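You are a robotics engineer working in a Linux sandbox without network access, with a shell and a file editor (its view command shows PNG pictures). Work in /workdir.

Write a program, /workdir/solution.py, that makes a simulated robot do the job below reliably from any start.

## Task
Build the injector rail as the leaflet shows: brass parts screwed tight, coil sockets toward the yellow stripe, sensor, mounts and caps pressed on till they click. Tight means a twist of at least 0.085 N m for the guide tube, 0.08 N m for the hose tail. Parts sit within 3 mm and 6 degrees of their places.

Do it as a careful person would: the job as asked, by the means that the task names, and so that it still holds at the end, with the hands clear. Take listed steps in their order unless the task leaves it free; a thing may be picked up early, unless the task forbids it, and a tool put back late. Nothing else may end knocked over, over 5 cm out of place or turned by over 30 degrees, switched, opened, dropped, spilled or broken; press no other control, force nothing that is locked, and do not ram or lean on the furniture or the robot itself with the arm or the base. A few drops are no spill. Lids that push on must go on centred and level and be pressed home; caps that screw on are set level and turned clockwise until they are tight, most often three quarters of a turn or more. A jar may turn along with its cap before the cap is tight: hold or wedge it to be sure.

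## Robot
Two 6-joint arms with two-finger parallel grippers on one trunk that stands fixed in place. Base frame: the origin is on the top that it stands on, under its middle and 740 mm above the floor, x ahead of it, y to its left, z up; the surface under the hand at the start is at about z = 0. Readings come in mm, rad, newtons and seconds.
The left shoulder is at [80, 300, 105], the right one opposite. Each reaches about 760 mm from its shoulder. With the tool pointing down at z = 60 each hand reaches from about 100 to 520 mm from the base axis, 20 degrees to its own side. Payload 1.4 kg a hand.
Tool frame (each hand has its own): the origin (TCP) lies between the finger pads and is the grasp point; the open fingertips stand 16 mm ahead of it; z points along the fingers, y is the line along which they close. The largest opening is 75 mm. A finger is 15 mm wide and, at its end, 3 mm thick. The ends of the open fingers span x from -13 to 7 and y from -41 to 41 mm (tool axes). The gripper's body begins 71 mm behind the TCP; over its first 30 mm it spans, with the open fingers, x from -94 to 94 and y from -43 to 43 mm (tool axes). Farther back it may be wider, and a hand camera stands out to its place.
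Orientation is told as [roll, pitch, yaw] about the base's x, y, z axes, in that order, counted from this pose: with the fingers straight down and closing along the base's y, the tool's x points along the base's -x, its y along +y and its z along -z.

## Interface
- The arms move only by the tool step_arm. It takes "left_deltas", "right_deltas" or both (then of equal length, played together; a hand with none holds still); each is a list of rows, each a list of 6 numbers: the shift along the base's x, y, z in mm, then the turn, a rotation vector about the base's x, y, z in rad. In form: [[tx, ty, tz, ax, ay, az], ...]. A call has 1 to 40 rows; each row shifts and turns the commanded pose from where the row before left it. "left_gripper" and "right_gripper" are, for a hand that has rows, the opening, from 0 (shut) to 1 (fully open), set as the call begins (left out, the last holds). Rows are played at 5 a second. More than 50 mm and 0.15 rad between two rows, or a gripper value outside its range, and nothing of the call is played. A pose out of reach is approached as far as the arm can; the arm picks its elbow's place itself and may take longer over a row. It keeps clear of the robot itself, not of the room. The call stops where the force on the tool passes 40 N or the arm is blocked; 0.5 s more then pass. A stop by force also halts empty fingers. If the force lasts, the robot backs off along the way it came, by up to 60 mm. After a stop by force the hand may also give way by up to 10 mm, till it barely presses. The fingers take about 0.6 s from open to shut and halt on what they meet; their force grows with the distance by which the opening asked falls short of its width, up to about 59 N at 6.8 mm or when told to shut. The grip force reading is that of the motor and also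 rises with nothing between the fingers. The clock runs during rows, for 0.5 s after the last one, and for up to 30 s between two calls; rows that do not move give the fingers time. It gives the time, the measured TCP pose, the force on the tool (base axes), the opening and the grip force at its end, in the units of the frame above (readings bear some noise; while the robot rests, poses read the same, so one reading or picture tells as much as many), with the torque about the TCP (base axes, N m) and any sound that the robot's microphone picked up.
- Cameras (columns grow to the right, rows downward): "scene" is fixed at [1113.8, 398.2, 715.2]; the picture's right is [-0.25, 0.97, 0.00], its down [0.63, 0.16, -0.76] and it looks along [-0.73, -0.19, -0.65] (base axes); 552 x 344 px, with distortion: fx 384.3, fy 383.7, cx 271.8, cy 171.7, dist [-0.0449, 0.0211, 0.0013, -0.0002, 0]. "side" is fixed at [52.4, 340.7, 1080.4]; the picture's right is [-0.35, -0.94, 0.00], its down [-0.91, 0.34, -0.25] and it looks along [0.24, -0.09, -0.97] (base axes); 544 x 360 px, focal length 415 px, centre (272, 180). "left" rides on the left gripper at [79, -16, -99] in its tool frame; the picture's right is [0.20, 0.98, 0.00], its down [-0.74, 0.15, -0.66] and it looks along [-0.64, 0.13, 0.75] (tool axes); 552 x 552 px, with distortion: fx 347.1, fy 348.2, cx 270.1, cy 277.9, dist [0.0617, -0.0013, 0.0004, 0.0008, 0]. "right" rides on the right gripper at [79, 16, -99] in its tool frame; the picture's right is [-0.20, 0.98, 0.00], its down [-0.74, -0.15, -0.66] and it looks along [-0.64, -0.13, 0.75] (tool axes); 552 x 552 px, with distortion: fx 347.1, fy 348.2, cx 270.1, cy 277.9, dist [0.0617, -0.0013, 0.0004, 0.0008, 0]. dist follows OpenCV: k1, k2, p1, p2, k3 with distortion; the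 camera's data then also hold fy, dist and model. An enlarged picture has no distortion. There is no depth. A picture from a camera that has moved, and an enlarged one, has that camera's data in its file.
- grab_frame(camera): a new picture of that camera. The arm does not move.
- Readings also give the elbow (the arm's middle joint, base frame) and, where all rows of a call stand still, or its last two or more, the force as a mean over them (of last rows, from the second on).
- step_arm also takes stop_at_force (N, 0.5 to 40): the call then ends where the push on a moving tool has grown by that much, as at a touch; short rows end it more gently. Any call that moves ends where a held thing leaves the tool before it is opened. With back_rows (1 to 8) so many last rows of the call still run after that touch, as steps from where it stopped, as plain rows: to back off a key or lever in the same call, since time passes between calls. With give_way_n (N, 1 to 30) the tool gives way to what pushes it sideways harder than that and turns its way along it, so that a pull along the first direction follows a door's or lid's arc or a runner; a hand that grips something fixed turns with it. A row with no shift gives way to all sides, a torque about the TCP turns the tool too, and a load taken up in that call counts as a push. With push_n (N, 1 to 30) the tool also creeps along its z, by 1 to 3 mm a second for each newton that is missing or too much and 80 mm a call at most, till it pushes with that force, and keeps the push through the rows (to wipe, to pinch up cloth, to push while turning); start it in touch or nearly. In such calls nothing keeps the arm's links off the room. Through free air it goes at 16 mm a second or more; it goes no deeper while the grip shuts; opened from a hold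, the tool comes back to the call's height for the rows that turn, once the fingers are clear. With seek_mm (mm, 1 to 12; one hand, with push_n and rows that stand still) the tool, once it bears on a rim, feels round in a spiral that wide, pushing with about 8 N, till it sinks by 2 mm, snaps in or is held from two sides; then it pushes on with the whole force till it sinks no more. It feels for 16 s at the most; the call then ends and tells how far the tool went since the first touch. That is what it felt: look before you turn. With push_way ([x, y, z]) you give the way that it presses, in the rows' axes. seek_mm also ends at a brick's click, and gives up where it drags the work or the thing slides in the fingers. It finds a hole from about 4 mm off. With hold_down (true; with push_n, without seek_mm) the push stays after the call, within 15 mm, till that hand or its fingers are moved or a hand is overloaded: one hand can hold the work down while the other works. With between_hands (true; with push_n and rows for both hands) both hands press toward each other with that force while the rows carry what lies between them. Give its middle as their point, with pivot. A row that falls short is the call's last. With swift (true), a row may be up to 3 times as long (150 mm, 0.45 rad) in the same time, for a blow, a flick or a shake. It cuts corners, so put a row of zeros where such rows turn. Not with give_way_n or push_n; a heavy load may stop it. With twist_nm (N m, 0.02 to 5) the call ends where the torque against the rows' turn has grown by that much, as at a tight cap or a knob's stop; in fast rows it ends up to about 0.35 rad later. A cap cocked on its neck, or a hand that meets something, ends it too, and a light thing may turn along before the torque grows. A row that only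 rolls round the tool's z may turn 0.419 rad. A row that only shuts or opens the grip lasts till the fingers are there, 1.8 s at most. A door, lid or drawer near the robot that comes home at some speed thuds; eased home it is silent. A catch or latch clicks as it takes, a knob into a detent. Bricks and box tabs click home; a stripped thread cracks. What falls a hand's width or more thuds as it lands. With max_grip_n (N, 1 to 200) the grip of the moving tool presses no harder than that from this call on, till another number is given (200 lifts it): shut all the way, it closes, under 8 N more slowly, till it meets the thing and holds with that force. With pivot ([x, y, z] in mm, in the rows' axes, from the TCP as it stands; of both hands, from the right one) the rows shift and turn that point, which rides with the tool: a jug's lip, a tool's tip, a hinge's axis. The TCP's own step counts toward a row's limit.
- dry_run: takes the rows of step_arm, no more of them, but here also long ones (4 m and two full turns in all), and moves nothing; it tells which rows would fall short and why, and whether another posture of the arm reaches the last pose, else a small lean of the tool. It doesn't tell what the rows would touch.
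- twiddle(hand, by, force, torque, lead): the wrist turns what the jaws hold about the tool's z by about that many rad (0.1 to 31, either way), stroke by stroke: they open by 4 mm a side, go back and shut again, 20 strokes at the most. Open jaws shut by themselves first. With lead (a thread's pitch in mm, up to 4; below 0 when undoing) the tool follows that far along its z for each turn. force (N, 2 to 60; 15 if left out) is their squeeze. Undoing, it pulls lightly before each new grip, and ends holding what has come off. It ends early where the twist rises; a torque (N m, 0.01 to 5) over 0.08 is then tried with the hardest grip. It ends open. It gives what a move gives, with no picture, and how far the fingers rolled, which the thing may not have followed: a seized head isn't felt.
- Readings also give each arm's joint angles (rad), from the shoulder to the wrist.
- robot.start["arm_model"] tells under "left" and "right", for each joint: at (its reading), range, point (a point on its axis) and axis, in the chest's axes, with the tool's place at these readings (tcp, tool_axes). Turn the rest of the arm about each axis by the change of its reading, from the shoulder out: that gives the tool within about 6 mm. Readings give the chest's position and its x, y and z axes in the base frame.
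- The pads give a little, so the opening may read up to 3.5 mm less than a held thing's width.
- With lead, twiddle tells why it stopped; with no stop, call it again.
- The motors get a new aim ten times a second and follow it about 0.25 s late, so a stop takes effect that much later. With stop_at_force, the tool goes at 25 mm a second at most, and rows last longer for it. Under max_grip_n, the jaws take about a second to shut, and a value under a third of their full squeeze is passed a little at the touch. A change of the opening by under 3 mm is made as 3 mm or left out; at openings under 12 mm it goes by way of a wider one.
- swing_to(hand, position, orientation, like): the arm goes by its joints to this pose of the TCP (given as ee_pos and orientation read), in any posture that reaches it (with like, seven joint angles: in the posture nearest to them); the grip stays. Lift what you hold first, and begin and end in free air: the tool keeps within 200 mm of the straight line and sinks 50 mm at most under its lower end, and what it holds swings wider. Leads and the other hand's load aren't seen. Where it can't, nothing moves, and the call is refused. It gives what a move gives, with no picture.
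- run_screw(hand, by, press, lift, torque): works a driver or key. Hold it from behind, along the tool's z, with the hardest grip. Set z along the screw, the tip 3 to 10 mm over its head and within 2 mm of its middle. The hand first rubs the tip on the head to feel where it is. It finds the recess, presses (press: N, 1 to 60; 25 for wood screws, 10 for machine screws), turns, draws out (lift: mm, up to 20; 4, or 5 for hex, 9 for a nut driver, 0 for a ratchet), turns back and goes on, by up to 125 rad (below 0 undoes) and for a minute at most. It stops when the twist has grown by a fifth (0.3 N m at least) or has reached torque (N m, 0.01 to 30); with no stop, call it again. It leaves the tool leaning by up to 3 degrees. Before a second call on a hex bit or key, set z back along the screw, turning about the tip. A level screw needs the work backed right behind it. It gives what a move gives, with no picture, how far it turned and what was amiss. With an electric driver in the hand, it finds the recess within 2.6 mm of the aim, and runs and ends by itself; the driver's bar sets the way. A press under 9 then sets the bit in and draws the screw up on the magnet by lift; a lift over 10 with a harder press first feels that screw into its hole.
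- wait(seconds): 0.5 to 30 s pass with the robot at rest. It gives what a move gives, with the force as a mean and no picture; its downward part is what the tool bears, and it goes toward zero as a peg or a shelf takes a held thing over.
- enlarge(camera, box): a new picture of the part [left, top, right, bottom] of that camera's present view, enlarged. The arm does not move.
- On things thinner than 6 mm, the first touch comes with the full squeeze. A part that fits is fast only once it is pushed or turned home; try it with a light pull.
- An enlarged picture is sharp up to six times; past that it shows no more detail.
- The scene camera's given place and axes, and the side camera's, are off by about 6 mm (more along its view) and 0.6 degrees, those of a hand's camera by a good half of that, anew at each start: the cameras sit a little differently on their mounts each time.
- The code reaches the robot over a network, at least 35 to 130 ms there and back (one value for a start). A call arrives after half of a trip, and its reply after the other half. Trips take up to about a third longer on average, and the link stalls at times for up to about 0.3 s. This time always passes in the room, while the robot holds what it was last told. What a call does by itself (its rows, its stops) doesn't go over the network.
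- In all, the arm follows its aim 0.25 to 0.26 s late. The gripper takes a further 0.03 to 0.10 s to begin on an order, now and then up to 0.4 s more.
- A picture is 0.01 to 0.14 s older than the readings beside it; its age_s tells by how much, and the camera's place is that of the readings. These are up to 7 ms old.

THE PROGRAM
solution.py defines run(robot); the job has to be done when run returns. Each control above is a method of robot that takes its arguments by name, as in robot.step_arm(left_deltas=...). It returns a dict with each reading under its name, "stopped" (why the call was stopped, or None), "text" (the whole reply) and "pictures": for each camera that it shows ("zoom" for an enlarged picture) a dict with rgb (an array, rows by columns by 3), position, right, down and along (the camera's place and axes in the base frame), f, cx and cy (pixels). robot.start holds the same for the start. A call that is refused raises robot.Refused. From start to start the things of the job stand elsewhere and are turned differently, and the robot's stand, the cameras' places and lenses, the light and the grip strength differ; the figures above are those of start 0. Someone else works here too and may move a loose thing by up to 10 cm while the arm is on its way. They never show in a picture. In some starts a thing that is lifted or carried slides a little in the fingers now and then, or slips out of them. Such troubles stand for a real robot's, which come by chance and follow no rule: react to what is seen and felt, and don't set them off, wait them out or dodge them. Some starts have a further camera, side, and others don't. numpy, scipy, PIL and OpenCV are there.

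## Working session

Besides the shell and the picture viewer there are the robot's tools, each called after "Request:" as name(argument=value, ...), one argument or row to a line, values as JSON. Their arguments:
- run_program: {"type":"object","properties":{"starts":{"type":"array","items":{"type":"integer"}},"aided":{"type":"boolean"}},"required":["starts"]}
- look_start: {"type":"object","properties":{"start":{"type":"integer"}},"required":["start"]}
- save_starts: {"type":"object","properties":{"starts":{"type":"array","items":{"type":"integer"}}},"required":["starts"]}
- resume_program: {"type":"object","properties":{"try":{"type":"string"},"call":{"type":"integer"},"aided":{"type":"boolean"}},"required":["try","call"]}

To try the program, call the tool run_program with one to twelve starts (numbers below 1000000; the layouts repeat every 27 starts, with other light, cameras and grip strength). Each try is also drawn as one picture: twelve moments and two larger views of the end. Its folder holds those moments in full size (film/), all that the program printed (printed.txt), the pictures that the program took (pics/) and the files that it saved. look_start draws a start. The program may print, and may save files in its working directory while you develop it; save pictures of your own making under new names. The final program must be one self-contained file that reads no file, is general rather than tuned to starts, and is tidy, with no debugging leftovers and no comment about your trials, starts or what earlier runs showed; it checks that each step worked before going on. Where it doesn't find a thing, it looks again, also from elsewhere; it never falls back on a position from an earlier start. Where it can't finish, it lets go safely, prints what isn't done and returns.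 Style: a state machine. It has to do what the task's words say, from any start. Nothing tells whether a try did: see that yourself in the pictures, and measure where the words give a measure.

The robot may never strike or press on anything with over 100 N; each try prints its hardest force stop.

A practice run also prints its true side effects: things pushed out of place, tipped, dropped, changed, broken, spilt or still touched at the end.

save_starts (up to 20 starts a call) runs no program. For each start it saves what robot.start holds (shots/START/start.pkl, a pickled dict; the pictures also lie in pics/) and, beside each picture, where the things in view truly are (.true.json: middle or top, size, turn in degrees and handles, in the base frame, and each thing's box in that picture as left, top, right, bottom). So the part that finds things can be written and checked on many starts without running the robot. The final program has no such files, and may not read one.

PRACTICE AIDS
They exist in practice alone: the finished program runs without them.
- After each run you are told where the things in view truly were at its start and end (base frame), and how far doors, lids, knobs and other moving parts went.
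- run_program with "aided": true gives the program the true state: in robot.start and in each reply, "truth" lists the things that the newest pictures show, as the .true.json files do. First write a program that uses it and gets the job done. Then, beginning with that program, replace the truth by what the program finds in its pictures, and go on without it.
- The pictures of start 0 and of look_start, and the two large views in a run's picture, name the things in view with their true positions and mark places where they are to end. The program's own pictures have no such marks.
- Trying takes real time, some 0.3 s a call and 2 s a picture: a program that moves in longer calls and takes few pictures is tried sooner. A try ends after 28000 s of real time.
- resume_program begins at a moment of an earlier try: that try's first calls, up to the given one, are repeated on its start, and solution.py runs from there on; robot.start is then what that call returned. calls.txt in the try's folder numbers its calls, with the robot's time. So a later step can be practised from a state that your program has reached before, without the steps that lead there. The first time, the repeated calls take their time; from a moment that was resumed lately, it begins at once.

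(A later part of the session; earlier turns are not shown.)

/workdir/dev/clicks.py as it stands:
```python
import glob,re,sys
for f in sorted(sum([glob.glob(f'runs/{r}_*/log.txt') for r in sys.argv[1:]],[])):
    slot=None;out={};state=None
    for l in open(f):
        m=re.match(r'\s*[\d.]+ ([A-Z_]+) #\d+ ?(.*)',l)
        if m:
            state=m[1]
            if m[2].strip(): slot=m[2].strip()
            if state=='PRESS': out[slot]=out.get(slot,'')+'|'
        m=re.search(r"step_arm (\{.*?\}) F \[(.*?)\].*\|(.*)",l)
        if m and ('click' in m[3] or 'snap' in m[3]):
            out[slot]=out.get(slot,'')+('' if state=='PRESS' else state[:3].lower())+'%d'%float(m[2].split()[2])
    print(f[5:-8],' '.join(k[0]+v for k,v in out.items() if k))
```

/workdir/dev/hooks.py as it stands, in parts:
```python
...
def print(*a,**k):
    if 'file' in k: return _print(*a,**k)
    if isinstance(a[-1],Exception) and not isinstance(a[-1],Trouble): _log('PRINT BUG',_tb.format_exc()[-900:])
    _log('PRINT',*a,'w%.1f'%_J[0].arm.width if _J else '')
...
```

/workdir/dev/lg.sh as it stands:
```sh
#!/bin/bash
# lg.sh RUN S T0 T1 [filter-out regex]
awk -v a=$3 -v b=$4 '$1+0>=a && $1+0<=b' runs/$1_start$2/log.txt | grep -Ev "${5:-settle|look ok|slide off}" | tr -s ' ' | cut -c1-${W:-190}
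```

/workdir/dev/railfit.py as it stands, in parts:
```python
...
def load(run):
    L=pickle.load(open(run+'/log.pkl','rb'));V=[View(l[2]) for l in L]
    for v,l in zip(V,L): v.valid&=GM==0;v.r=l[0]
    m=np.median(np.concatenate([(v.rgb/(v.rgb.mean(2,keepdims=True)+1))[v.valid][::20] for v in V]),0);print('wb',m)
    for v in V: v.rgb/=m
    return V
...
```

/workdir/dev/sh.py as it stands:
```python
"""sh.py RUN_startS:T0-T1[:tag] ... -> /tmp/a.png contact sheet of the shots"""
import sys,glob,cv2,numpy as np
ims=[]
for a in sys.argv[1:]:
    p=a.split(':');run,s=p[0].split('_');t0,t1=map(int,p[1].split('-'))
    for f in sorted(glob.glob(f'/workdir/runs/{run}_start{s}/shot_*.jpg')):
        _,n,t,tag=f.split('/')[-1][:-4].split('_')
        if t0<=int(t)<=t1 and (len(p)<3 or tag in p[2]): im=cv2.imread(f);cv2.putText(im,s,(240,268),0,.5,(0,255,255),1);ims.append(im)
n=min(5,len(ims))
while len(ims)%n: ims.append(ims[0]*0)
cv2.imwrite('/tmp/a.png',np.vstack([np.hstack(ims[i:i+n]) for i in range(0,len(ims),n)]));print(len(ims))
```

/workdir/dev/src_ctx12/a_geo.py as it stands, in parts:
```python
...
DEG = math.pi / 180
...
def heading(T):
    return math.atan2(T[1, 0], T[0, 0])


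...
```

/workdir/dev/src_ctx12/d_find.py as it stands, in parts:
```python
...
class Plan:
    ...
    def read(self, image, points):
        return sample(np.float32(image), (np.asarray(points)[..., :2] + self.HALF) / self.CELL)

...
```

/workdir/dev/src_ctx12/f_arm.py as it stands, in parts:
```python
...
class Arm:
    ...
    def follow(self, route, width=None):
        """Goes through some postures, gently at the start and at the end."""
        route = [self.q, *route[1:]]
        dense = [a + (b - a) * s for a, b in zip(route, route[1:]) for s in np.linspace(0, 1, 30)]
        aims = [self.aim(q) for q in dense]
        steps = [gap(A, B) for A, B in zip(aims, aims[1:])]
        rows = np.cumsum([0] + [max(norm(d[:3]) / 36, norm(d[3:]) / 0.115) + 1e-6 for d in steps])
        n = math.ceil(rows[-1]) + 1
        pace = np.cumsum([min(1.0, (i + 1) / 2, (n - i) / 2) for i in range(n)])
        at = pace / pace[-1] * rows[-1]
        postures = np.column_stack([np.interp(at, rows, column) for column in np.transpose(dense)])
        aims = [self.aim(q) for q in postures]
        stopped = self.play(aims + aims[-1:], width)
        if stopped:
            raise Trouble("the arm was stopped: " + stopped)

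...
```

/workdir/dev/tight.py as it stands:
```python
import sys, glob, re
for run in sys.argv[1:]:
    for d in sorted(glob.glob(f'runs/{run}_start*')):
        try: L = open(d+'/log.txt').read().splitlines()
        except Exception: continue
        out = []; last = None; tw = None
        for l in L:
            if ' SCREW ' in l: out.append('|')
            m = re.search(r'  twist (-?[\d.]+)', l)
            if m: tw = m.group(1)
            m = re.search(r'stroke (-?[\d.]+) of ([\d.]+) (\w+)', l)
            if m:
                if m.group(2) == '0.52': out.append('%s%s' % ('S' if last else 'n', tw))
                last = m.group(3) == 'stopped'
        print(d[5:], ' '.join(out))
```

```bash
cd /workdir; python dev/audit.py 040 2>&1 | cut -c1-300 | grep -v start138 | tail -16; python dev/clicks.py 040; python dev/tight.py 040; for d in runs/040_start*; do grep PRINT $d/log.txt | sed "s/^/${d##*_start} /" | sed 's/the commanded pose is now the measured one//; s/PRINT Trouble: //; s/the arm was stopped: //' | cut -c1-150; done | uniq -f2 -c
```

```text
040_start132 195.0:LET_GO/plunger settle 5.9 685.7:seek/tube 2
040_start133 118.5:seek/plunger 123.5:INSERT/plunger settle 5.7 134.5:SET_DOWN/plunger settle 6.6 772.4:seek/tube 1281.5:seek/mount 1328.6:SET_DOWN/sensor settle 5.9 1687.4:TURN_COIL/coil settle 6.4 7
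040_start134 150.9:seek/plunger 1
040_start135 333.1:seek/tube 1200.9:seek/mount 1426.4:SET_DOWN/sensor settle 6.1 1479.1:SET_DOWN/sensor settle 6.9 2087.3:CHECK/cap NONE 5
040_start136 213.7:DRAW_NEARER/tube settle 5.8 1823.2:PRESS/cap reach 2
040_start137 1179.5:SET_DOWN/mount settle 5.7 1
040_start139 722.3:seek/tube 1104.2:SET_DOWN/mount settle 5.6 1551.0:seek/coil 1661.2:seek/coil 4
040_start140 597.9:SET_DOWN/tube settle 5.7 1098.8:LET_GO/mount settle 6.1 2
040_start141 1760.7:SET_DOWN/cap settle 5.8 1
040_start156 149.0:SET_DOWN/plunger settle 5.8 1140.0:seek/mount 1803.1:PRESS/cap settle 6.6 3
040_start157 384.1:SET_DOWN/plunger settle 5.8 1
Counter({'snap': 78, 'rail REJ FIND': 13, 'rail REJ COMB': 12, 'rail REJ ALIGN': 4, 'rail REJ CHECK': 4, 'snap stopped in row # (right hand): it sank and be': 1, 'snap stopped in row # (left hand): it sank and bea': 1})
held cap 100 [0.42 0.48 0.6  0.9 ]; held coil 140 [0.35 0.49 0.59 0.7 ]; held mount 117 [0.61 0.67 0.75 0.86]; held plunger 124 [0.62 0.63 0.71 0.84]; held sensor 35 [0.6  0.61 0.65 0.74]; held tail 62 [0.5  0.56 0.64 0.82]; held tube 266 [0.48 0.69 0.76 0.91]; loose cap 95 [0.56 0.64 0.73 0.92]; lo
040_start132 m|17 m|18 s|17 c|18 c|15 c|11 c|22
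040_start133 m|13 m|17 s|18 c|13 c|19 c|20 c|18
040_start134 m|13 m|17 s|17 c|14 c|16 c|17 c|23
040_start135 m|13 m|16 s|12 c|19 c|16 c|17 c|16
040_start136 m|19 m|14 s|13 c|24 c|11 c|16 c|18
040_start137 m|17 m|13 s|17 c|16 c|17 c|15 c|16
040_start138 m|17 cins0 c|23
040_start139 m|15 m|15 s|13 c|15 c|10 c|20 c|18
040_start140 m|18 m|19 s|17 c|21 c|14 c|13 c|21
040_start141 m|16 m|14 s|21 c|15 c|18 c|23 c|10
040_start156 mins0 m|18 s|16 c|19 c|15 c|14 c|19
040_start157 m|13 m|13 s|14 c|12 c|19 c|18 c|18
040_start132 | S0.20 | S0.16 | S0.21 | S0.17 | S0.15
040_start133 | S0.31 | S0.42 | S0.37 | S0.35 | S0.19
040_start134 | S0.31 | S0.25 | S0.22 | S0.34 | S0.18
040_start135 | S0.31 | S0.30 | S0.26 | S0.36 | S0.20
040_start136 | S0.33 | S0.31 | S0.32 | S0.20 | S0.08
040_start137 | S0.32 | S0.47 | S0.26 | S0.26 | S0.28
040_start138 | S0.31 S0.25 | S0.29 | S0.29
040_start139 | S0.28 | S0.50 | S0.23 | S0.26 | S0.19
040_start140 | S0.24 | S0.22 | S0.26 | S0.31 | S0.27
040_start141 | S0.32 | S0.35 | S0.24 | S0.40 | n0.15
040_start156 | S0.29 | S0.31 | S0.36 | S0.28 | S0.35
040_start157 | S0.12 | S0.39 | S0.34 | S0.32 | S0.16
      1 138 1760.0 too many attempts at the plunger w0.0
      1 138 4405.2 too many attempts at the mount w42.2
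      1 138 4556.8 the sensor is not held as it should be w0.0
      7 138 4852.8 no way to take the sensor w0.0
      1 138 5387.1 too many attempts at the sensor w0.0
      1 138 6498.3 too many attempts at the hose tail w0.0
      1 138 8608.8 too many attempts at the cap w0.0
      1 138 8616.1 PRINT Not done: the plunger at +63 mm along the rail w0.0
      1 138 8616.1 PRINT Not done: the guide tube at +63 mm along the rail w0.0
      1 138 8616.1 PRINT Not done: the mount at +104 mm along the rail w0.0
      1 138 8616.1 PRINT Not done: the sensor at -104 mm along the rail w0.0
      1 138 8616.1 PRINT Not done: the hose tail at +104 mm along the rail w0.0
      1 138 8616.1 PRINT Not done: the coil at +63 mm along the rail w0.0
      1 138 8616.1 PRINT Not done: the cap at +21 mm along the rail w0.0
      1 138 8616.1 PRINT Not done: the cap at +63 mm along the rail w0.0
      1 140 1619.2 stopped in row 5 (left hand): the held thing left the tool;  w0.0
      1 140 1669.0 stopped in row 11 (left hand): the held thing left the tool;  w0.0
      1 141  581.0 stopped in row 7 (left hand): the held thing left the tool;  w0.0
      1 156  465.6 stopped in row 9 (left hand): the held thing left the tool;  w0.0
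      2 156  494.8 stopped in row 4 (left hand): the held thing left the tool;  w0.0
```

View /workdir/runs/040_start138/film.png

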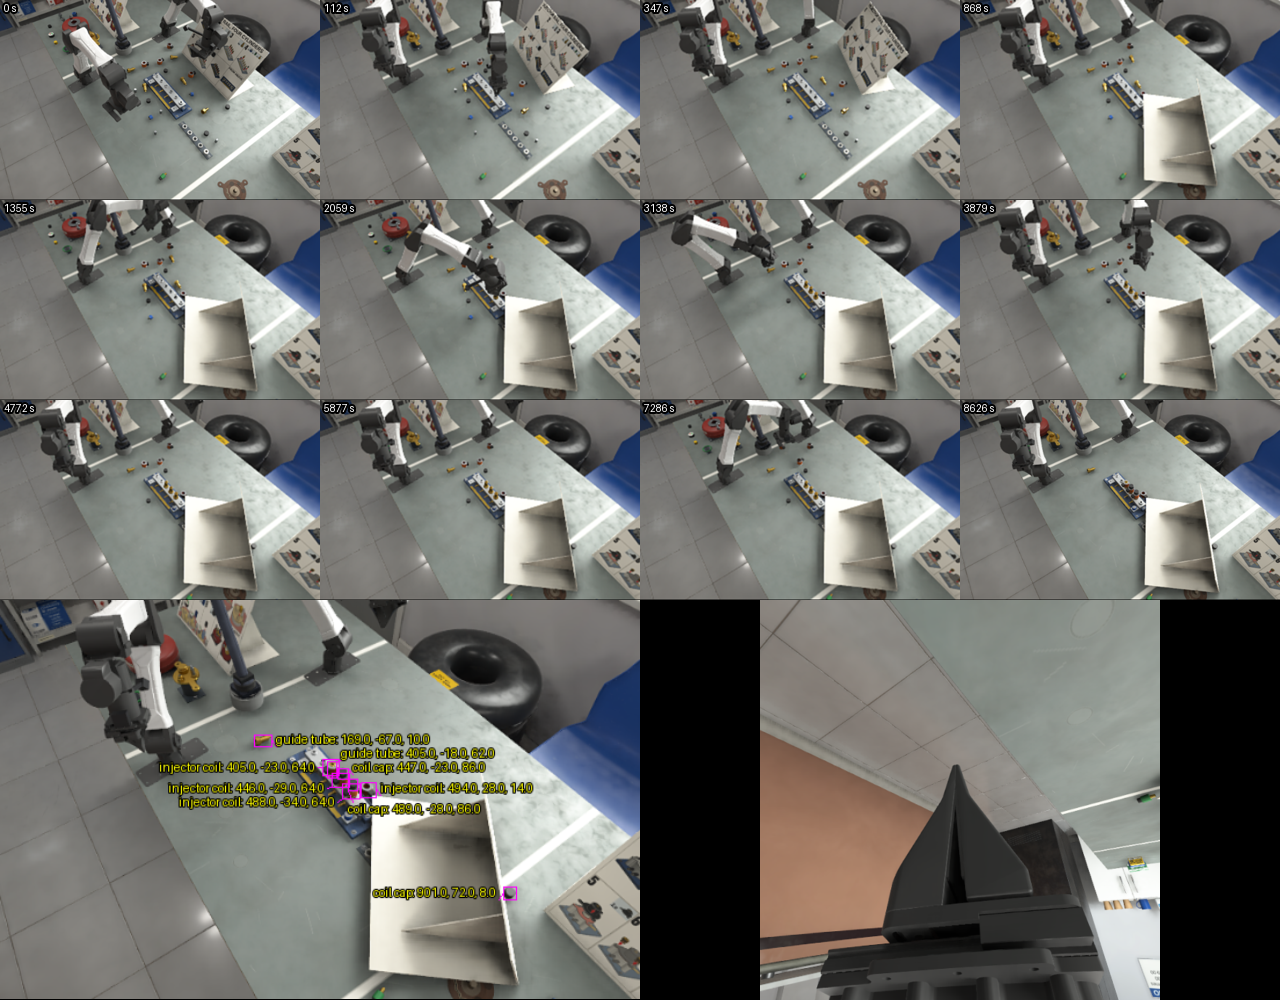

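```bash
cd /workdir; W=210 dev/lg.sh 040 138 300 900 "settle|look ok|look no" | head -120
```

```text
 304.0 DRAW_NEARER #182 
 305.9 slide off [ 0. 1.2 -9. ]
 306.9 slide off [-0.7 0.3 4. ]
 306.9 displacement [-10.9 -15.3 -0.1] 0.80 [-23. 78.9 21.6 9.3 5.6 77. ]
 306.9 FIND #186 plunger 63
 312.7 loose plunger upright [ 44.9 -334.8 14.4] sup 0.83 upright d[-15.8 -15.4 -0.9] z0.5 dyaw -3
 312.7 PLAN #189 
 312.7 plan plunger upright [ 29.2 -350.2 13.4] score 0.83 None
 312.7 plan plunger upright [ 29.2 -350.2 13.4] score 0.83 None
 312.7 REACH_BEHIND #189 
 312.7 nudge None
 312.7 MAKE_WAY #189 
 312.7 nudge right tip[-0.2 1. 25.9] ax[ 5.6 -7.5 -3.5] way[-6.9 39.4 0. ]
 312.7 REACH_BEHIND #189 
 312.7 nudge None
 312.7 MAKE_WAY #189 
 312.7 nudge right tip[ 11.3 -19.6 12. ] ax[ 1.1 -8.8 -4.7] way[-20. 34.6 0. ]
 312.7 REACH_BEHIND #189 
 312.7 nudge right tip[ 2.9 -16.2 22.9] ax[ 1.4 -8.2 -5.6] way[-10.4 59.1 0. ]
 355.5 DRAW_NEARER #192 
 356.3 displacement None 0.17 [ 20. 60. 51.9 17.2 -14.2 -101.9]
 356.3 FIND #194 plunger 63
 358.4 loose plunger upright [ 10.7 -276.4 12.9] sup 0.22 None
 358.4 FIND #197 plunger 63
 368.9 loose plunger upright [-216.3 314.4 12.9] sup 0.20 None
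 368.9 FIND #201 plunger 63
 373.9 loose plunger upright [ 34.6 -345.6 12.9] sup 0.86 upright d[-0.2 -3.2 -1. ] z-1.0 dyaw 5
 373.9 PLAN #204 
 373.9 plan plunger upright [ 34.4 -348.8 11.9] score 0.86 None
 373.9 plan plunger upright [ 34.4 -348.8 11.9] score 0.86 None
 373.9 REACH_BEHIND #204 
 373.9 nudge right tip[ 0. 0. 25.9] ax[ 5.5 -7.8 -3. ] way[ 6.9 39.4 0. ]
 387.4 DRAW_NEARER #206 
 389.8 displacement [10.8 18.6 9.5] 0.81 [21. 78.6 28.2 3.7 6.4 75.9]
 391.2 slide off [ 0.4 1.1 -5.6]
 392.0 slide off [ 0.2 0.9 -4.3]
 392.8 displacement [ 8.7 13.4 6.6] 0.81 [22.2 73.1 38.2 -0.1 5.4 75.8]
 397.1 #215 step_arm {'push_n': 2} F [-4.1 -1.9 1.5] M [-1. -1. 0.] w 0.0 tcp [764.3 -40.9 20.2] | 
 399.8 before rise tip [ 49. -297.2 15.7] F [ 6.6 1.4 -2.4] tcp [723.9 -30.7 4.3]
 401.2 slide off [-1.4 1.4 -9.8]
 402.2 slide off [-1. 1.1 -8.9]
 403.2 FIND #219 plunger 63
 413.5 loose plunger upright [ 34.4 -348.8 11.9] sup 0.79 lying d[ 9.3 23.3 -7.6] z-1.6 dyaw 68
 413.5 PLAN #224 
 413.5 plan plunger lying [ 43.7 -325.6 4.4] score 0.79 None
 413.5 plan plunger lying [ 43.7 -325.6 4.4] score 0.79 None
 413.5 REACH_BEHIND #224 
 413.5 nudge left tip[ 6.6 5.6 12. ] ax[-1.8 -8.8 -4.4] way[30.6 25.7 0. ]
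 434.6 DRAW_NEARER #227 
 435.4 displacement [-6.7 -5.7 3.2] 0.80 [-22.1 78.1 22.9 14. 1.8 70.6]
 435.4 FIND #229 plunger 63
 438.5 loose plunger lying [ 43.7 -325.6 4.4] sup 0.64 lying d[-5.9 -6.3 0.2] z-1.4 dyaw 0
 438.5 PLAN #232 
 438.5 plan plunger lying [ 37.8 -331.8 4.6] score 0.64 None
 438.5 plan plunger lying [ 37.8 -331.8 4.6] score 0.64 None
 438.5 REACH_BEHIND #232 
 438.5 nudge left tip[ 6.6 5.6 12. ] ax[-2.1 -9. -3.9] way[30.6 25.7 0. ]
 445.2 DRAW_NEARER #233 
 447.1 slide off [-0.4 1.1 -6.2]
 447.9 slide off [-0.6 -1.1 3.9]
 447.9 displacement [0. 0.7 1.9] 0.81 [-22.2 79.2 22.7 9.8 0.7 73.1]
 452.3 #238 step_arm {'push_n': 2} F [13.9 -4.6 -0.7] M [5. 7. 0.] w 0.0 tcp [745.3 -23.6 30. ] | 
 455.1 before rise tip [ 66.1 -305.9 8.1] F [ 5.8 -3.3 1. ] tcp [721.2 4.3 21.7]
 456.6 slide off [ 3. 7.1 -23.7]
 457.9 FIND #241 plunger 63
 467.6 loose plunger lying [ 37.8 -331.8 4.6] sup 0.62 lying d[-0.9 3.8 1.3] z-0.1 dyaw 7
 467.6 PLAN #246 
 467.6 plan plunger lying [ 36.9 -328. 5.9] score 0.62 None
 467.6 plan plunger lying [ 36.9 -328. 5.9] score 0.62 None
 467.6 REACH_BEHIND #246 
 467.6 nudge None
 467.6 MAKE_WAY #246 
 467.6 nudge right tip[ 0. 0. 12.] ax[ 4.8 -7.7 -4.3] way[-6.9 39.4 0. ]
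 467.6 REACH_BEHIND #246 
 467.6 nudge right tip[ 3.8 -21.6 12. ] ax[ 2.8 -7.8 -5.6] way[-13.9 78.8 0. ]
 496.7 DRAW_NEARER #248 
 497.5 displacement [ 7.8 11.6 3. ] 0.95 [ 18.3 67.7 39.6 20.8 -4.5 -95. ]
 498.7 slide off [-1.7 -1.2 -9.3]
 499.7 displacement [5.8 9.2 3. ] 0.94 [ 19.1 66.1 42.9 18.8 -5.4 -95.9]
 500.7 displacement [6.7 9.2 3.2] 0.93 [ 19.4 65.6 43.7 18.4 -5.6 -95.9]
 505.1 #256 step_arm {'push_n': 2} F [3.6 1.2 1.6] M [-3. 5. 4.] w 0.0 tcp [722.4 -37.2 9.6] | 
 509.9 before rise tip [ 24.4 -225.1 14.3] F [4.3 1.2 0.3] tcp [647.8 -42.6 9.3]
 511.3 slide off [ -2.6 5.2 -21.7]
 512.7 slide off [ 0.1 2.6 -3.4]
 513.5 FIND #260 plunger 63
 524.4 loose plunger upright [ 66.2 -186.3 12.9] sup 0.36 None
 524.4 FIND #265 plunger 63
 530.3 loose plunger lying [-283.7 -427.7 6. ] sup 0.13 None
 530.3 FIND #268 plunger 63
 536.2 loose plunger upright [-163.8 -65.7 12.9] sup 0.15 None
 536.2 FIND #271 plunger 63
 541.3 loose plunger upright [ -4.3 -199.4 12.9] sup 0.12 None
 541.3 FIND #274 plunger 63
 545.9 loose plunger upright [ 193.4 -237. 12.9] sup 0.16 None
 545.9 FIND #277 plunger 63
 555.2 loose plunger upright [ -38.8 -205. 16.9] sup 0.14 None
 555.2 FIND #280 plunger 63
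 559.2 loose plunger lying [ 36.9 -328. 5.9] sup 0.75 lying d[ 2.8 4.2 -0.9] z-1.0 dyaw 1
 559.2 PLAN #283 
 559.2 plan plunger lying [ 39.7 -323.9 5. ] score 0.75 None
 559.2 plan plunger lying [ 39.7 -323.9 5. ] score 0.75 None
 559.2 REACH_BEHIND #283 
 559.2 nudge left tip[ 0. 0. 12.] ax[-4.9 -7.8 -3.9] way[-6.9 39.4 0. ]
 578.2 DRAW_NEARER #286 
 579.1 displacement [-7.7 -1.4 -0.3] 0.73 [-25.3 75.8 29.7 6.6 -14.1 -73.8]
 580.1 displacement [-4.3 -0.5 1.8] 0.73 [-25.7 78. 25.4 8.7 -14. -74.1]
 584.5 #291 step_arm {'push_n': 2} F [-13.9 7.3 4.1] M [-10. -11. -6.] w 0.0 tcp [743.8 -28.3 25.4] | 
 587.4 before rise tip [ 26.8 -294.3 12.2] F [ 7.7 -3.6 0.2] tcp [707.5 -29.8 24.6]
 589.0 slide off [ 2.4 6.9 -26. ]
 590.6 slide off [ 0.3 1.7 -5.1]
 591.5 FIND #295 plunger 63
 593.9 look REJ sup 0.78 len 45 sur 1.5
 597.4 loose plunger lying [ 30.9 -318.1 6. ] sup 0.55 lying d[-3.1 -1.2 0.9] z0.9 dyaw -2
 597.4 PLAN #300 
 597.4 plan plunger lying [ 27.8 -319.3 6.9] score 0.55 None
 597.4 plan plunger lying [ 27.8 -319.3 6.9] score 0.55 None
 597.4 REACH_BEHIND #300 
 597.4 nudge right tip[-1.5 8.6 12. ] ax[ 4.7 -7.1 -5.3] way[-6.9 39.4 0. ]
 617.0 DRAW_NEARER #302 
 619.4 displacement [ 8.8 14.7 4.2] 0.82 [22.7 72.7 29.7 22.7 3.6 77.1]
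```

```bash
cd /workdir; W=210 dev/lg.sh 040 138 619 900 "settle|look ok|look no" | head -100; cat > /tmp/lf.py <<'EOF'
exec(open('/workdir/dev/L.py').read())
last=None
for run in ('040_start138','038_start111'):
  for f in sorted(glob.glob(f'/workdir/runs/{run}/d_*.pkl'))[:120]:
    d=pickle.load(open(f,'rb'));L=d['leaflet'];k=None if L is None else (*L[:2,3].round(),round(heading(L)/DEG))
    if k!=last: print(f[-40:],k,d['x'][-3:]);last=k
EOF
python /tmp/lf.py; ls runs/040_start138/film
```

```text
 619.4 displacement [ 8.8 14.7 4.2] 0.82 [22.7 72.7 29.7 22.7 3.6 77.1]
 620.5 slide off [ 0.8 0.9 -7.5]
 621.4 slide off [ 0.1 0.6 -4.9]
 622.2 displacement [ 7.6 10.8 2.6] 0.89 [23.8 69. 37.3 19.2 2.5 76.6]
 626.5 #311 step_arm {'push_n': 2} F [-3.8 -2.5 1.2] M [ 1. -2. 2.] w 0.0 tcp [727.7 -45.4 8.8] | 
 629.1 before rise tip [ 24.6 -265.3 2.6] F [ 8.3 3.4 -0.6] tcp [687.8 -50.3 -3.6]
 630.7 slide off [ -0.9 3.6 -12.6]
 631.7 FIND #314 plunger 63
 638.0 loose plunger lying [ 27.8 -319.3 6.9] sup 0.79 lying d[11.8 8.9 1.3] z2.3 dyaw 0
 638.0 PLAN #319 
 638.0 plan plunger lying [ 39.6 -310.4 8.3] score 0.79 None
 638.0 plan plunger lying [ 39.6 -310.4 8.3] score 0.79 None
 638.0 REACH_BEHIND #319 
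 638.0 nudge right tip[ 0. 0. 12.] ax[ 3.3 -8.3 -4.4] way[-37.6 13.7 0. ]
 651.0 DRAW_NEARER #320 
 651.8 displacement [-1. 0.3 0.2] 0.67 [ 18.9 69.9 38.3 11.8 -3.8 -71.5]
 656.2 #323 step_arm {'push_n': 2} F [-1.5 -1.2 1.3] M [ 0. -8. -1.] w 0.0 tcp [740.8 -34.9 8.3] | 
 658.8 before rise tip [ 6.4 -304. 6.4] F [3.3 1.1 0.1] tcp [724.1 -68.6 0. ]
 660.2 slide off [ -3.5 6. -27.2]
 661.8 FIND #326 plunger 63
 672.9 loose plunger lying [ 8.4 -310.1 6. ] sup 0.86 lying d[ 1.9 10.1 0.1] z0.1 dyaw -2
 672.9 PLAN #331 
 672.9 plan plunger lying [ 10.3 -300. 6.1] score 0.86 None
 672.9 plan plunger lying [ 10.3 -300. 6.1] score 0.86 None
 672.9 REACH_BEHIND #331 
 672.9 nudge right tip[ 0. 0. 12.] ax[ 7.1 -4.9 -5.1] way[-10.4 59.1 0. ]
 681.4 DRAW_NEARER #332 
 683.8 slide off [ 0.1 -0.8 4.9]
 683.8 displacement [ 1.7 -7.5 2.8] 0.71 [15.7 67.3 38.4 22.4 27.8 78.6]
 684.8 slide off [ 1.2 -0.2 8. ]
 685.6 displacement [ 1.3 -5.8 4.4] 0.65 [15.8 70.2 32.7 25.4 27.8 78.7]
 690.0 #340 step_arm {'push_n': 2} F [-14.8 -4.8 2.9] M [ 4. -1. 5.] w 0.0 tcp [733.7 -69.2 11. ] | 
 693.6 before rise tip [ 0.7 -251.3 3.5] F [6.4 0.9 0.6] tcp [672.7 -75.4 -3. ]
 695.0 slide off [ -2. 5.2 -16.7]
 696.2 slide off [ 0. 2. -4.1]
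 697.0 FIND #344 plunger 63
 703.1 look REJ sup 0.00 len 36 sur 0.2
 705.0 #347 step_arm {} F [ 3.2 1.2 -0.7] M [-12. 2. 3.] w 0.0 tcp [613.3 -27.6 104.5] | right hand out of reach, approached as far as the arm can: row 1 (row 1: the arm can't take that pose from this posture; 
 705.0 look REJ sup 0.09 len 35 sur 0.5
 705.0 loose plunger lying [ 15.3 -296.9 6. ] sup 0.64 lying d[0.1 1.7 3. ] z3.0 dyaw 4
 705.0 PLAN #349 
 705.0 plan plunger lying [ 15.3 -295.2 9. ] score 0.64 None
 705.0 plan plunger lying [ 15.3 -295.2 9. ] score 0.64 None
 705.0 REACH_BEHIND #349 
 705.0 nudge left tip[ 0. 0. 12.] ax[-4. -8. -4.4] way[112.8 41. 0. ]
 726.4 DRAW_NEARER #351 
 727.2 displacement [ -5.3 -13.2 -3.1] 0.59 [-22.1 77.6 22.2 15.4 -11.5 64.1]
 727.2 FIND #353 plunger 63
 732.7 look REJ sup 0.86 len 38 sur 2.5
 732.7 loose plunger lying [ 11.4 -302.6 6. ] sup 0.63 lying d[-1.1 -0.8 0.6] z0.6 dyaw 2
 732.7 PLAN #356 
 732.7 plan plunger lying [ 10.3 -303.4 6.6] score 0.63 None
 732.7 plan plunger lying [ 10.3 -303.4 6.6] score 0.63 None
 732.7 REACH_BEHIND #356 
 732.7 nudge right tip[ 0. 0. 12.] ax[ 2.1 -8. -5.6] way[-6.9 39.4 0. ]
 756.6 DRAW_NEARER #359 
 757.4 displacement [7.6 7.4 2.7] 0.73 [ 18.1 63.8 47.7 16.7 -8.5 -98. ]
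 758.5 displacement [ 5.9 2.9 -1.3] 0.76 [ 18.6 63.9 47.5 16.6 -8.9 -98.2]
 762.9 #364 step_arm {'push_n': 2} F [-3.4 -1.6 3. ] M [ 1. -2. 3.] w 0.0 tcp [726.4 -56.1 10. ] | 
 765.5 before rise tip [ 9.7 -265.6 2.2] F [ 8.5 2.6 -0.6] tcp [686.6 -60.1 -1.9]
 767.0 slide off [ -1.7 5.7 -19.8]
 768.4 FIND #367 plunger 63
 778.6 loose plunger lying [ 14.1 -291. 6. ] sup 0.64 lying d[ 1.2 -0.7 0.7] z0.7 dyaw 2
 778.6 PLAN #372 
 778.6 plan plunger lying [ 15.3 -291.6 6.7] score 0.64 None
 778.6 plan plunger lying [ 15.3 -291.6 6.7] score 0.64 None
 778.6 REACH_BEHIND #372 
 778.6 nudge left tip[-1.5 8.4 12. ] ax[-5.6 -6.6 -5.1] way[-6.9 39.4 0. ]
 797.8 #374 step_arm {} F [ 2.9 0.3 -1.5] M [ 1. -2. -8.] w 0.0 tcp [616.7 -72.4 69.3] | left hand out of reach, approached as far as the arm can: row 23 (row 23: the arm is stretched; short by 34.0 mm and 0.0 
 797.8 DRAW_NEARER #374 
 801.4 slide off [-1.6 6.8 7.1]
 803.3 displacement None 0.00 [-26.9 69.3 34.7 16.5 -19.2 -71.6]
 803.3 FIND #378 plunger 63
 810.3 loose plunger lying [ 15.3 -291.6 6.7] sup 0.00 None
 810.3 FIND #381 plunger 63
 814.5 loose plunger lying [ -33.3 -171.4 6. ] sup 0.13 None
 814.5 FIND #384 plunger 63
 819.0 loose plunger lying [ 78.4 -50.3 6. ] sup 0.32 None
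 819.0 FIND #387 plunger 63
 828.5 look REJ sup 0.36 len 134 sur 1.1
 828.5 loose plunger lying [ 62.4 -91.6 6. ] sup 0.31 None
 828.5 FIND #390 plunger 63
 828.5 SEARCH #390 
 850.9 parts gui/l(192,191)81 coi/u(97,208)63 cap/u(90,134)82 gui/l(-72,94)82 cap/u(-103,17)64 cap/u(209,-222)66 sen/l(-257,-337)67 gui/l(85,10)73 mou/l(79,-90)49 mou/l(-153,-72)85 coi/u(64,-56)47 gui/l(-68,250
 882.7 parts gui/l(192,191)81 coi/u(97,208)63 cap/u(90,134)82 gui/l(-72,94)82 cap/u(-103,17)64 cap/u(209,-222)66 sen/l(-257,-337)67 gui/l(85,10)73 mou/l(79,-90)49 coi/u(64,-56)47 gui/l(-66,251)89 gui/l(170,186)
 882.7 FIND #419 plunger 63
 899.4 loose plunger upright [ -38.8 -242.8 16.9] sup 0.12 None
 899.4 FIND #422 plunger 63
ir/runs/040_start138/d_0062_update17.pkl (np.float64(244.0), np.float64(0.0), -3) [417.84 -32.17   1.44]
00_0s.png
01_112s.png
02_347s.png
03_868s.png
04_1355s.png
05_2059s.png
06_3138s.png
07_3879s.png
08_4772s.png
09_5877s.png
10_7286s.png
11_8626s.png
```

```bash
cd /workdir; grep -E "^ *(349|350|351|352|353|354|355|356|357|358|359|372|373|374|375|376|377)\b" runs/040_start138/calls.txt | cut -c1-420; python dev/sh.py 040_138:720-812 2>&1 | tail -2
```

```text
349 706.1 s enlarge
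350 716.5 s step_arm
351 726.4 s step_arm
352 727.2 s step_arm
353 727.3 s enlarge
354 732.7 s step_arm
355 732.8 s grab_frame
356 733.8 s enlarge
357 748.7 s step_arm
358 751.3 s step_arm
359 756.6 s step_arm
372 780.8 s enlarge
373 792.3 s step_arm
374 797.8 s step_arm
375 801.4 s step_arm
376 802.4 s step_arm
377 803.3 s step_arm
15
```

View /tmp/a.png

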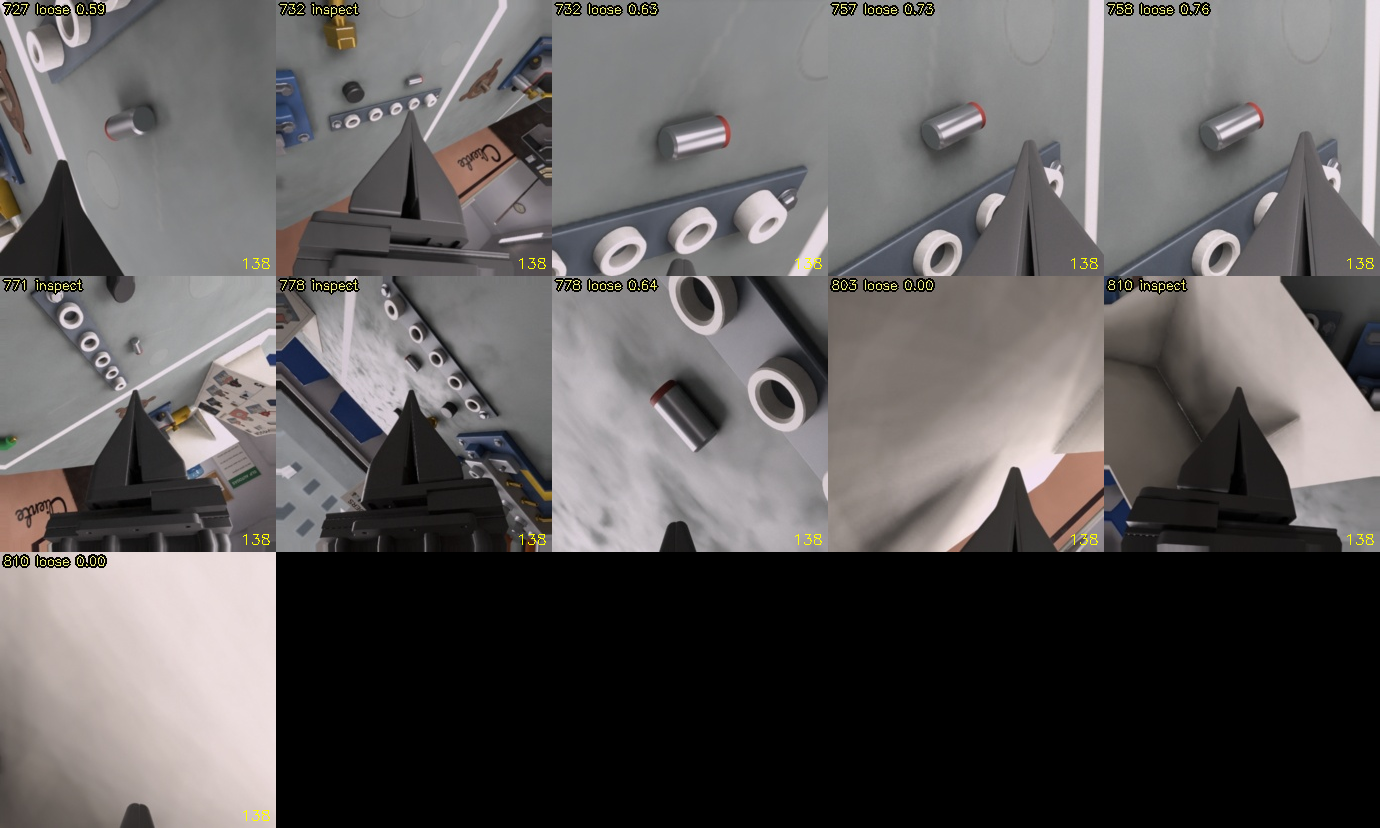

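```bash
cd /workdir; grep "#374\|#347" runs/040_start138/log.txt | cut -c1-420; ls runs/040_start138 | grep -E "d_07|d_08[01]"; sed -n 95,183p src/a_geo.py; cat dev/resume.py dev/resume.txt
```

```text
 705.0   #347 step_arm {} F [ 3.2  1.2 -0.7] M [-12.   2.   3.] w 0.0 tcp [613.3 -27.6 104.5] | right hand out of reach, approached as far as the arm can: row 1 (row 1: the arm can't take that pose from this posture; short by 4.0 mm and 0.035 rad)
 797.8   #374 step_arm {} F [ 2.9  0.3 -1.5] M [ 1. -2. -8.] w 0.0 tcp [616.7 -72.4  69.3] | left hand out of reach, approached as far as the arm can: row 23 (row 23: the arm is stretched; short by 34.0 mm and 0.0 rad)
 797.8 DRAW_NEARER #374 
d_0703_update1.pkl
d_0705_loose.pkl
d_0705_update1.pkl
d_0732_loose.pkl
d_0732_update1.pkl
d_0771_update1.pkl
d_0778_loose.pkl
d_0778_update1.pkl
d_0810_loose.pkl
d_0810_update1.pkl
d_0814_loose.pkl
d_0814_update1.pkl
d_0819_loose.pkl
d_0819_update1.pkl


def adjoint(T):
    """Carries a small motion in the frame T over to the frame that T is given in."""
    A = np.zeros((6, 6))
    A[:3, :3] = A[3:, 3:] = T[:3, :3]
    A[:3, 3:] = np.cross(T[:3, 3], T[:3, :3].T).T
    return A


def spread(mm, degrees):
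    """The covariance of a pose from its standard deviations."""
    return np.diag(np.concatenate([np.ones(3) * mm, np.ones(3) * degrees * DEG]) ** 2)


def norm(v):
    return float(np.linalg.norm(v))


def angle(a, b):
    return math.acos(np.clip(np.dot(a, b) / norm(a) / norm(b), -1, 1))


def wrap(a):
    return (a + math.pi) % (2 * math.pi) - math.pi


# ---------------------------------------------------------------- kinematics

DOWN = np.diag([-1.0, 1.0, -1.0])
SIDE = {"left": 1, "right": -1}
UPPER_ARM, FOREARM, FOREARM_BEND, WRIST_LINK = 264.0, 252.24, 0.2402, 74.0
WRIST_TO_TCP = np.array([44.0, 0.0, 166.3])
JOINT_LOW = np.array([-2.58, -1.536, 0.035, -1.536, -1.536, -2.059])
JOINT_HIGH = np.array([2.58, 2.059, 3.054, 1.536, 1.536, 2.059])


def arm_base(hand):
    return np.array([60.0, 300.0 * SIDE[hand], 105.0])


def skeleton(q, hand):
    """Shoulder, elbow, wrist pitch and wrist yaw joints, and the tool's pose."""
    c, s = math.cos(q[0]), math.sin(q[0])
    pitch = q[1] + q[2] + q[3]
    r, z, joints = 20.0, 105.0, []
    for length, a in ((0, 0), (UPPER_ARM, q[1]), (FOREARM, q[1] + q[2] - FOREARM_BEND), (WRIST_LINK, pitch)):
        r, z = r + length * math.sin(a), z + length * math.cos(a)
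        joints.append((60 + r * c, 300 * SIDE[hand] + r * s, z))
    R = rz(q[0]) @ ry(pitch) @ rx(-q[4]) @ rz(-q[5])
    return joints, pose(R, R @ WRIST_TO_TCP + joints[3])


def forward(q, hand):
    return skeleton(q, hand)[1]


def inverse(T, hand):
    """The joint angles for a tool pose, elbow up, or None beyond the arm's length."""
    R = T[:3, :3]
    wrist = T[:3, 3] - R @ WRIST_TO_TCP - arm_base(hand)
    swing = math.atan2(wrist[1], wrist[0])
    A = rz(-swing) @ R
    yaw = math.asin(min(1.0, max(-1.0, A[1, 2])))
    pitch = math.atan2(A[0, 2], A[2, 2]) % (2 * math.pi)
    B = (ry(pitch) @ rx(-yaw)).T @ A
    r = math.hypot(wrist[0], wrist[1]) - 20 - WRIST_LINK * math.sin(pitch)
    z = wrist[2] - WRIST_LINK * math.cos(pitch)
    c = (r * r + z * z - UPPER_ARM ** 2 - FOREARM ** 2) / (2 * UPPER_ARM * FOREARM)
    if abs(c) > 1:
        return None
    bend = math.acos(c)
    shoulder = math.atan2(r, z) - math.atan2(FOREARM * math.sin(bend), UPPER_ARM + FOREARM * c)
    elbow = bend + FOREARM_BEND
    return np.array([swing, shoulder, elbow, pitch - shoulder - elbow, yaw, -math.atan2(B[1, 0], B[0, 0])])


def joint_room(q):
    """How far the joint nearest to its end still is from it."""
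    if q is None:
        return -1.0
    return min((q - JOINT_LOW).min(), (JOINT_HIGH - q).min(), q[2] - FOREARM_BEND - 0.1)


def read_pose(reading, hand):
    roll, pitch, yaw = reading[hand + "_orientation"]
    return pose(rz(yaw) @ ry(pitch) @ rx(roll) @ DOWN, reading[hand + "_ee_pos"])



# ---- resume from a dump
def _restore(job,f):
    d=_pk.load(open(f,'rb'));B=job.bench;c=job.calibration;c.stated=d['stated'];c.x,c.P=d['x'],d['P'];B.leaflet=d['leaflet']
    for s,(f_,seen) in zip(B.slots,d['slots']): s.filled,s.seen,s.done,s.fast=f_,seen,f_,f_
    B.parts=[Part(KINDS[p[0]],*p[1:]) for p in d['parts']]
    import glob
    for a in job.arms:
        for g in sorted(glob.glob(_os.path.dirname(f)+'/d_*update*.pkl')):
            v=_pk.load(open(g,'rb'))['views'][0]
            if v[1]==a.hand and g<f: a.table=v[4];a.awake=a.calibrated=True;job.robot.start.setdefault('pictures',{})[a.hand]={**v[0],'rgb':np.zeros((552,552,3))};break
        a.parked=norm(a.q-park_posture(a.hand))<.2
        if not a.parked: job.arm=a
stated_mount=lambda *a:np.eye(4)
def _setup(job):
    import glob
    t=job.robot.start['t'];_T[0]=t;cfg=eval(open('/workdir/dev/resume.txt').read())
    run,_,si,state=min(cfg,key=lambda c:abs(c[1]-t))
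    f=[g for g in sorted(glob.glob('/workdir/runs/%s/d_*.pkl'%run)) if int(g.split('/')[-1][2:6])<=t+.5][-1];_restore(job,f)
    job.slot=job.bench.slots[si];job.slot.done=job.slot.fast=False;job.bench.fallen.add(job.slot.kind)
    for s in job.bench.slots:
        if s is not job.slot and not s.done: s.effort=99
    job.reviews=1;job.start=lambda:getattr(job,state);job.finish=lambda:None
[('031_start3',483.8,10,'check'),('031_start84',456,10,'check'),('031_start30',469.1,10,'check'),('031_start3',164.2,0,'find')]
```

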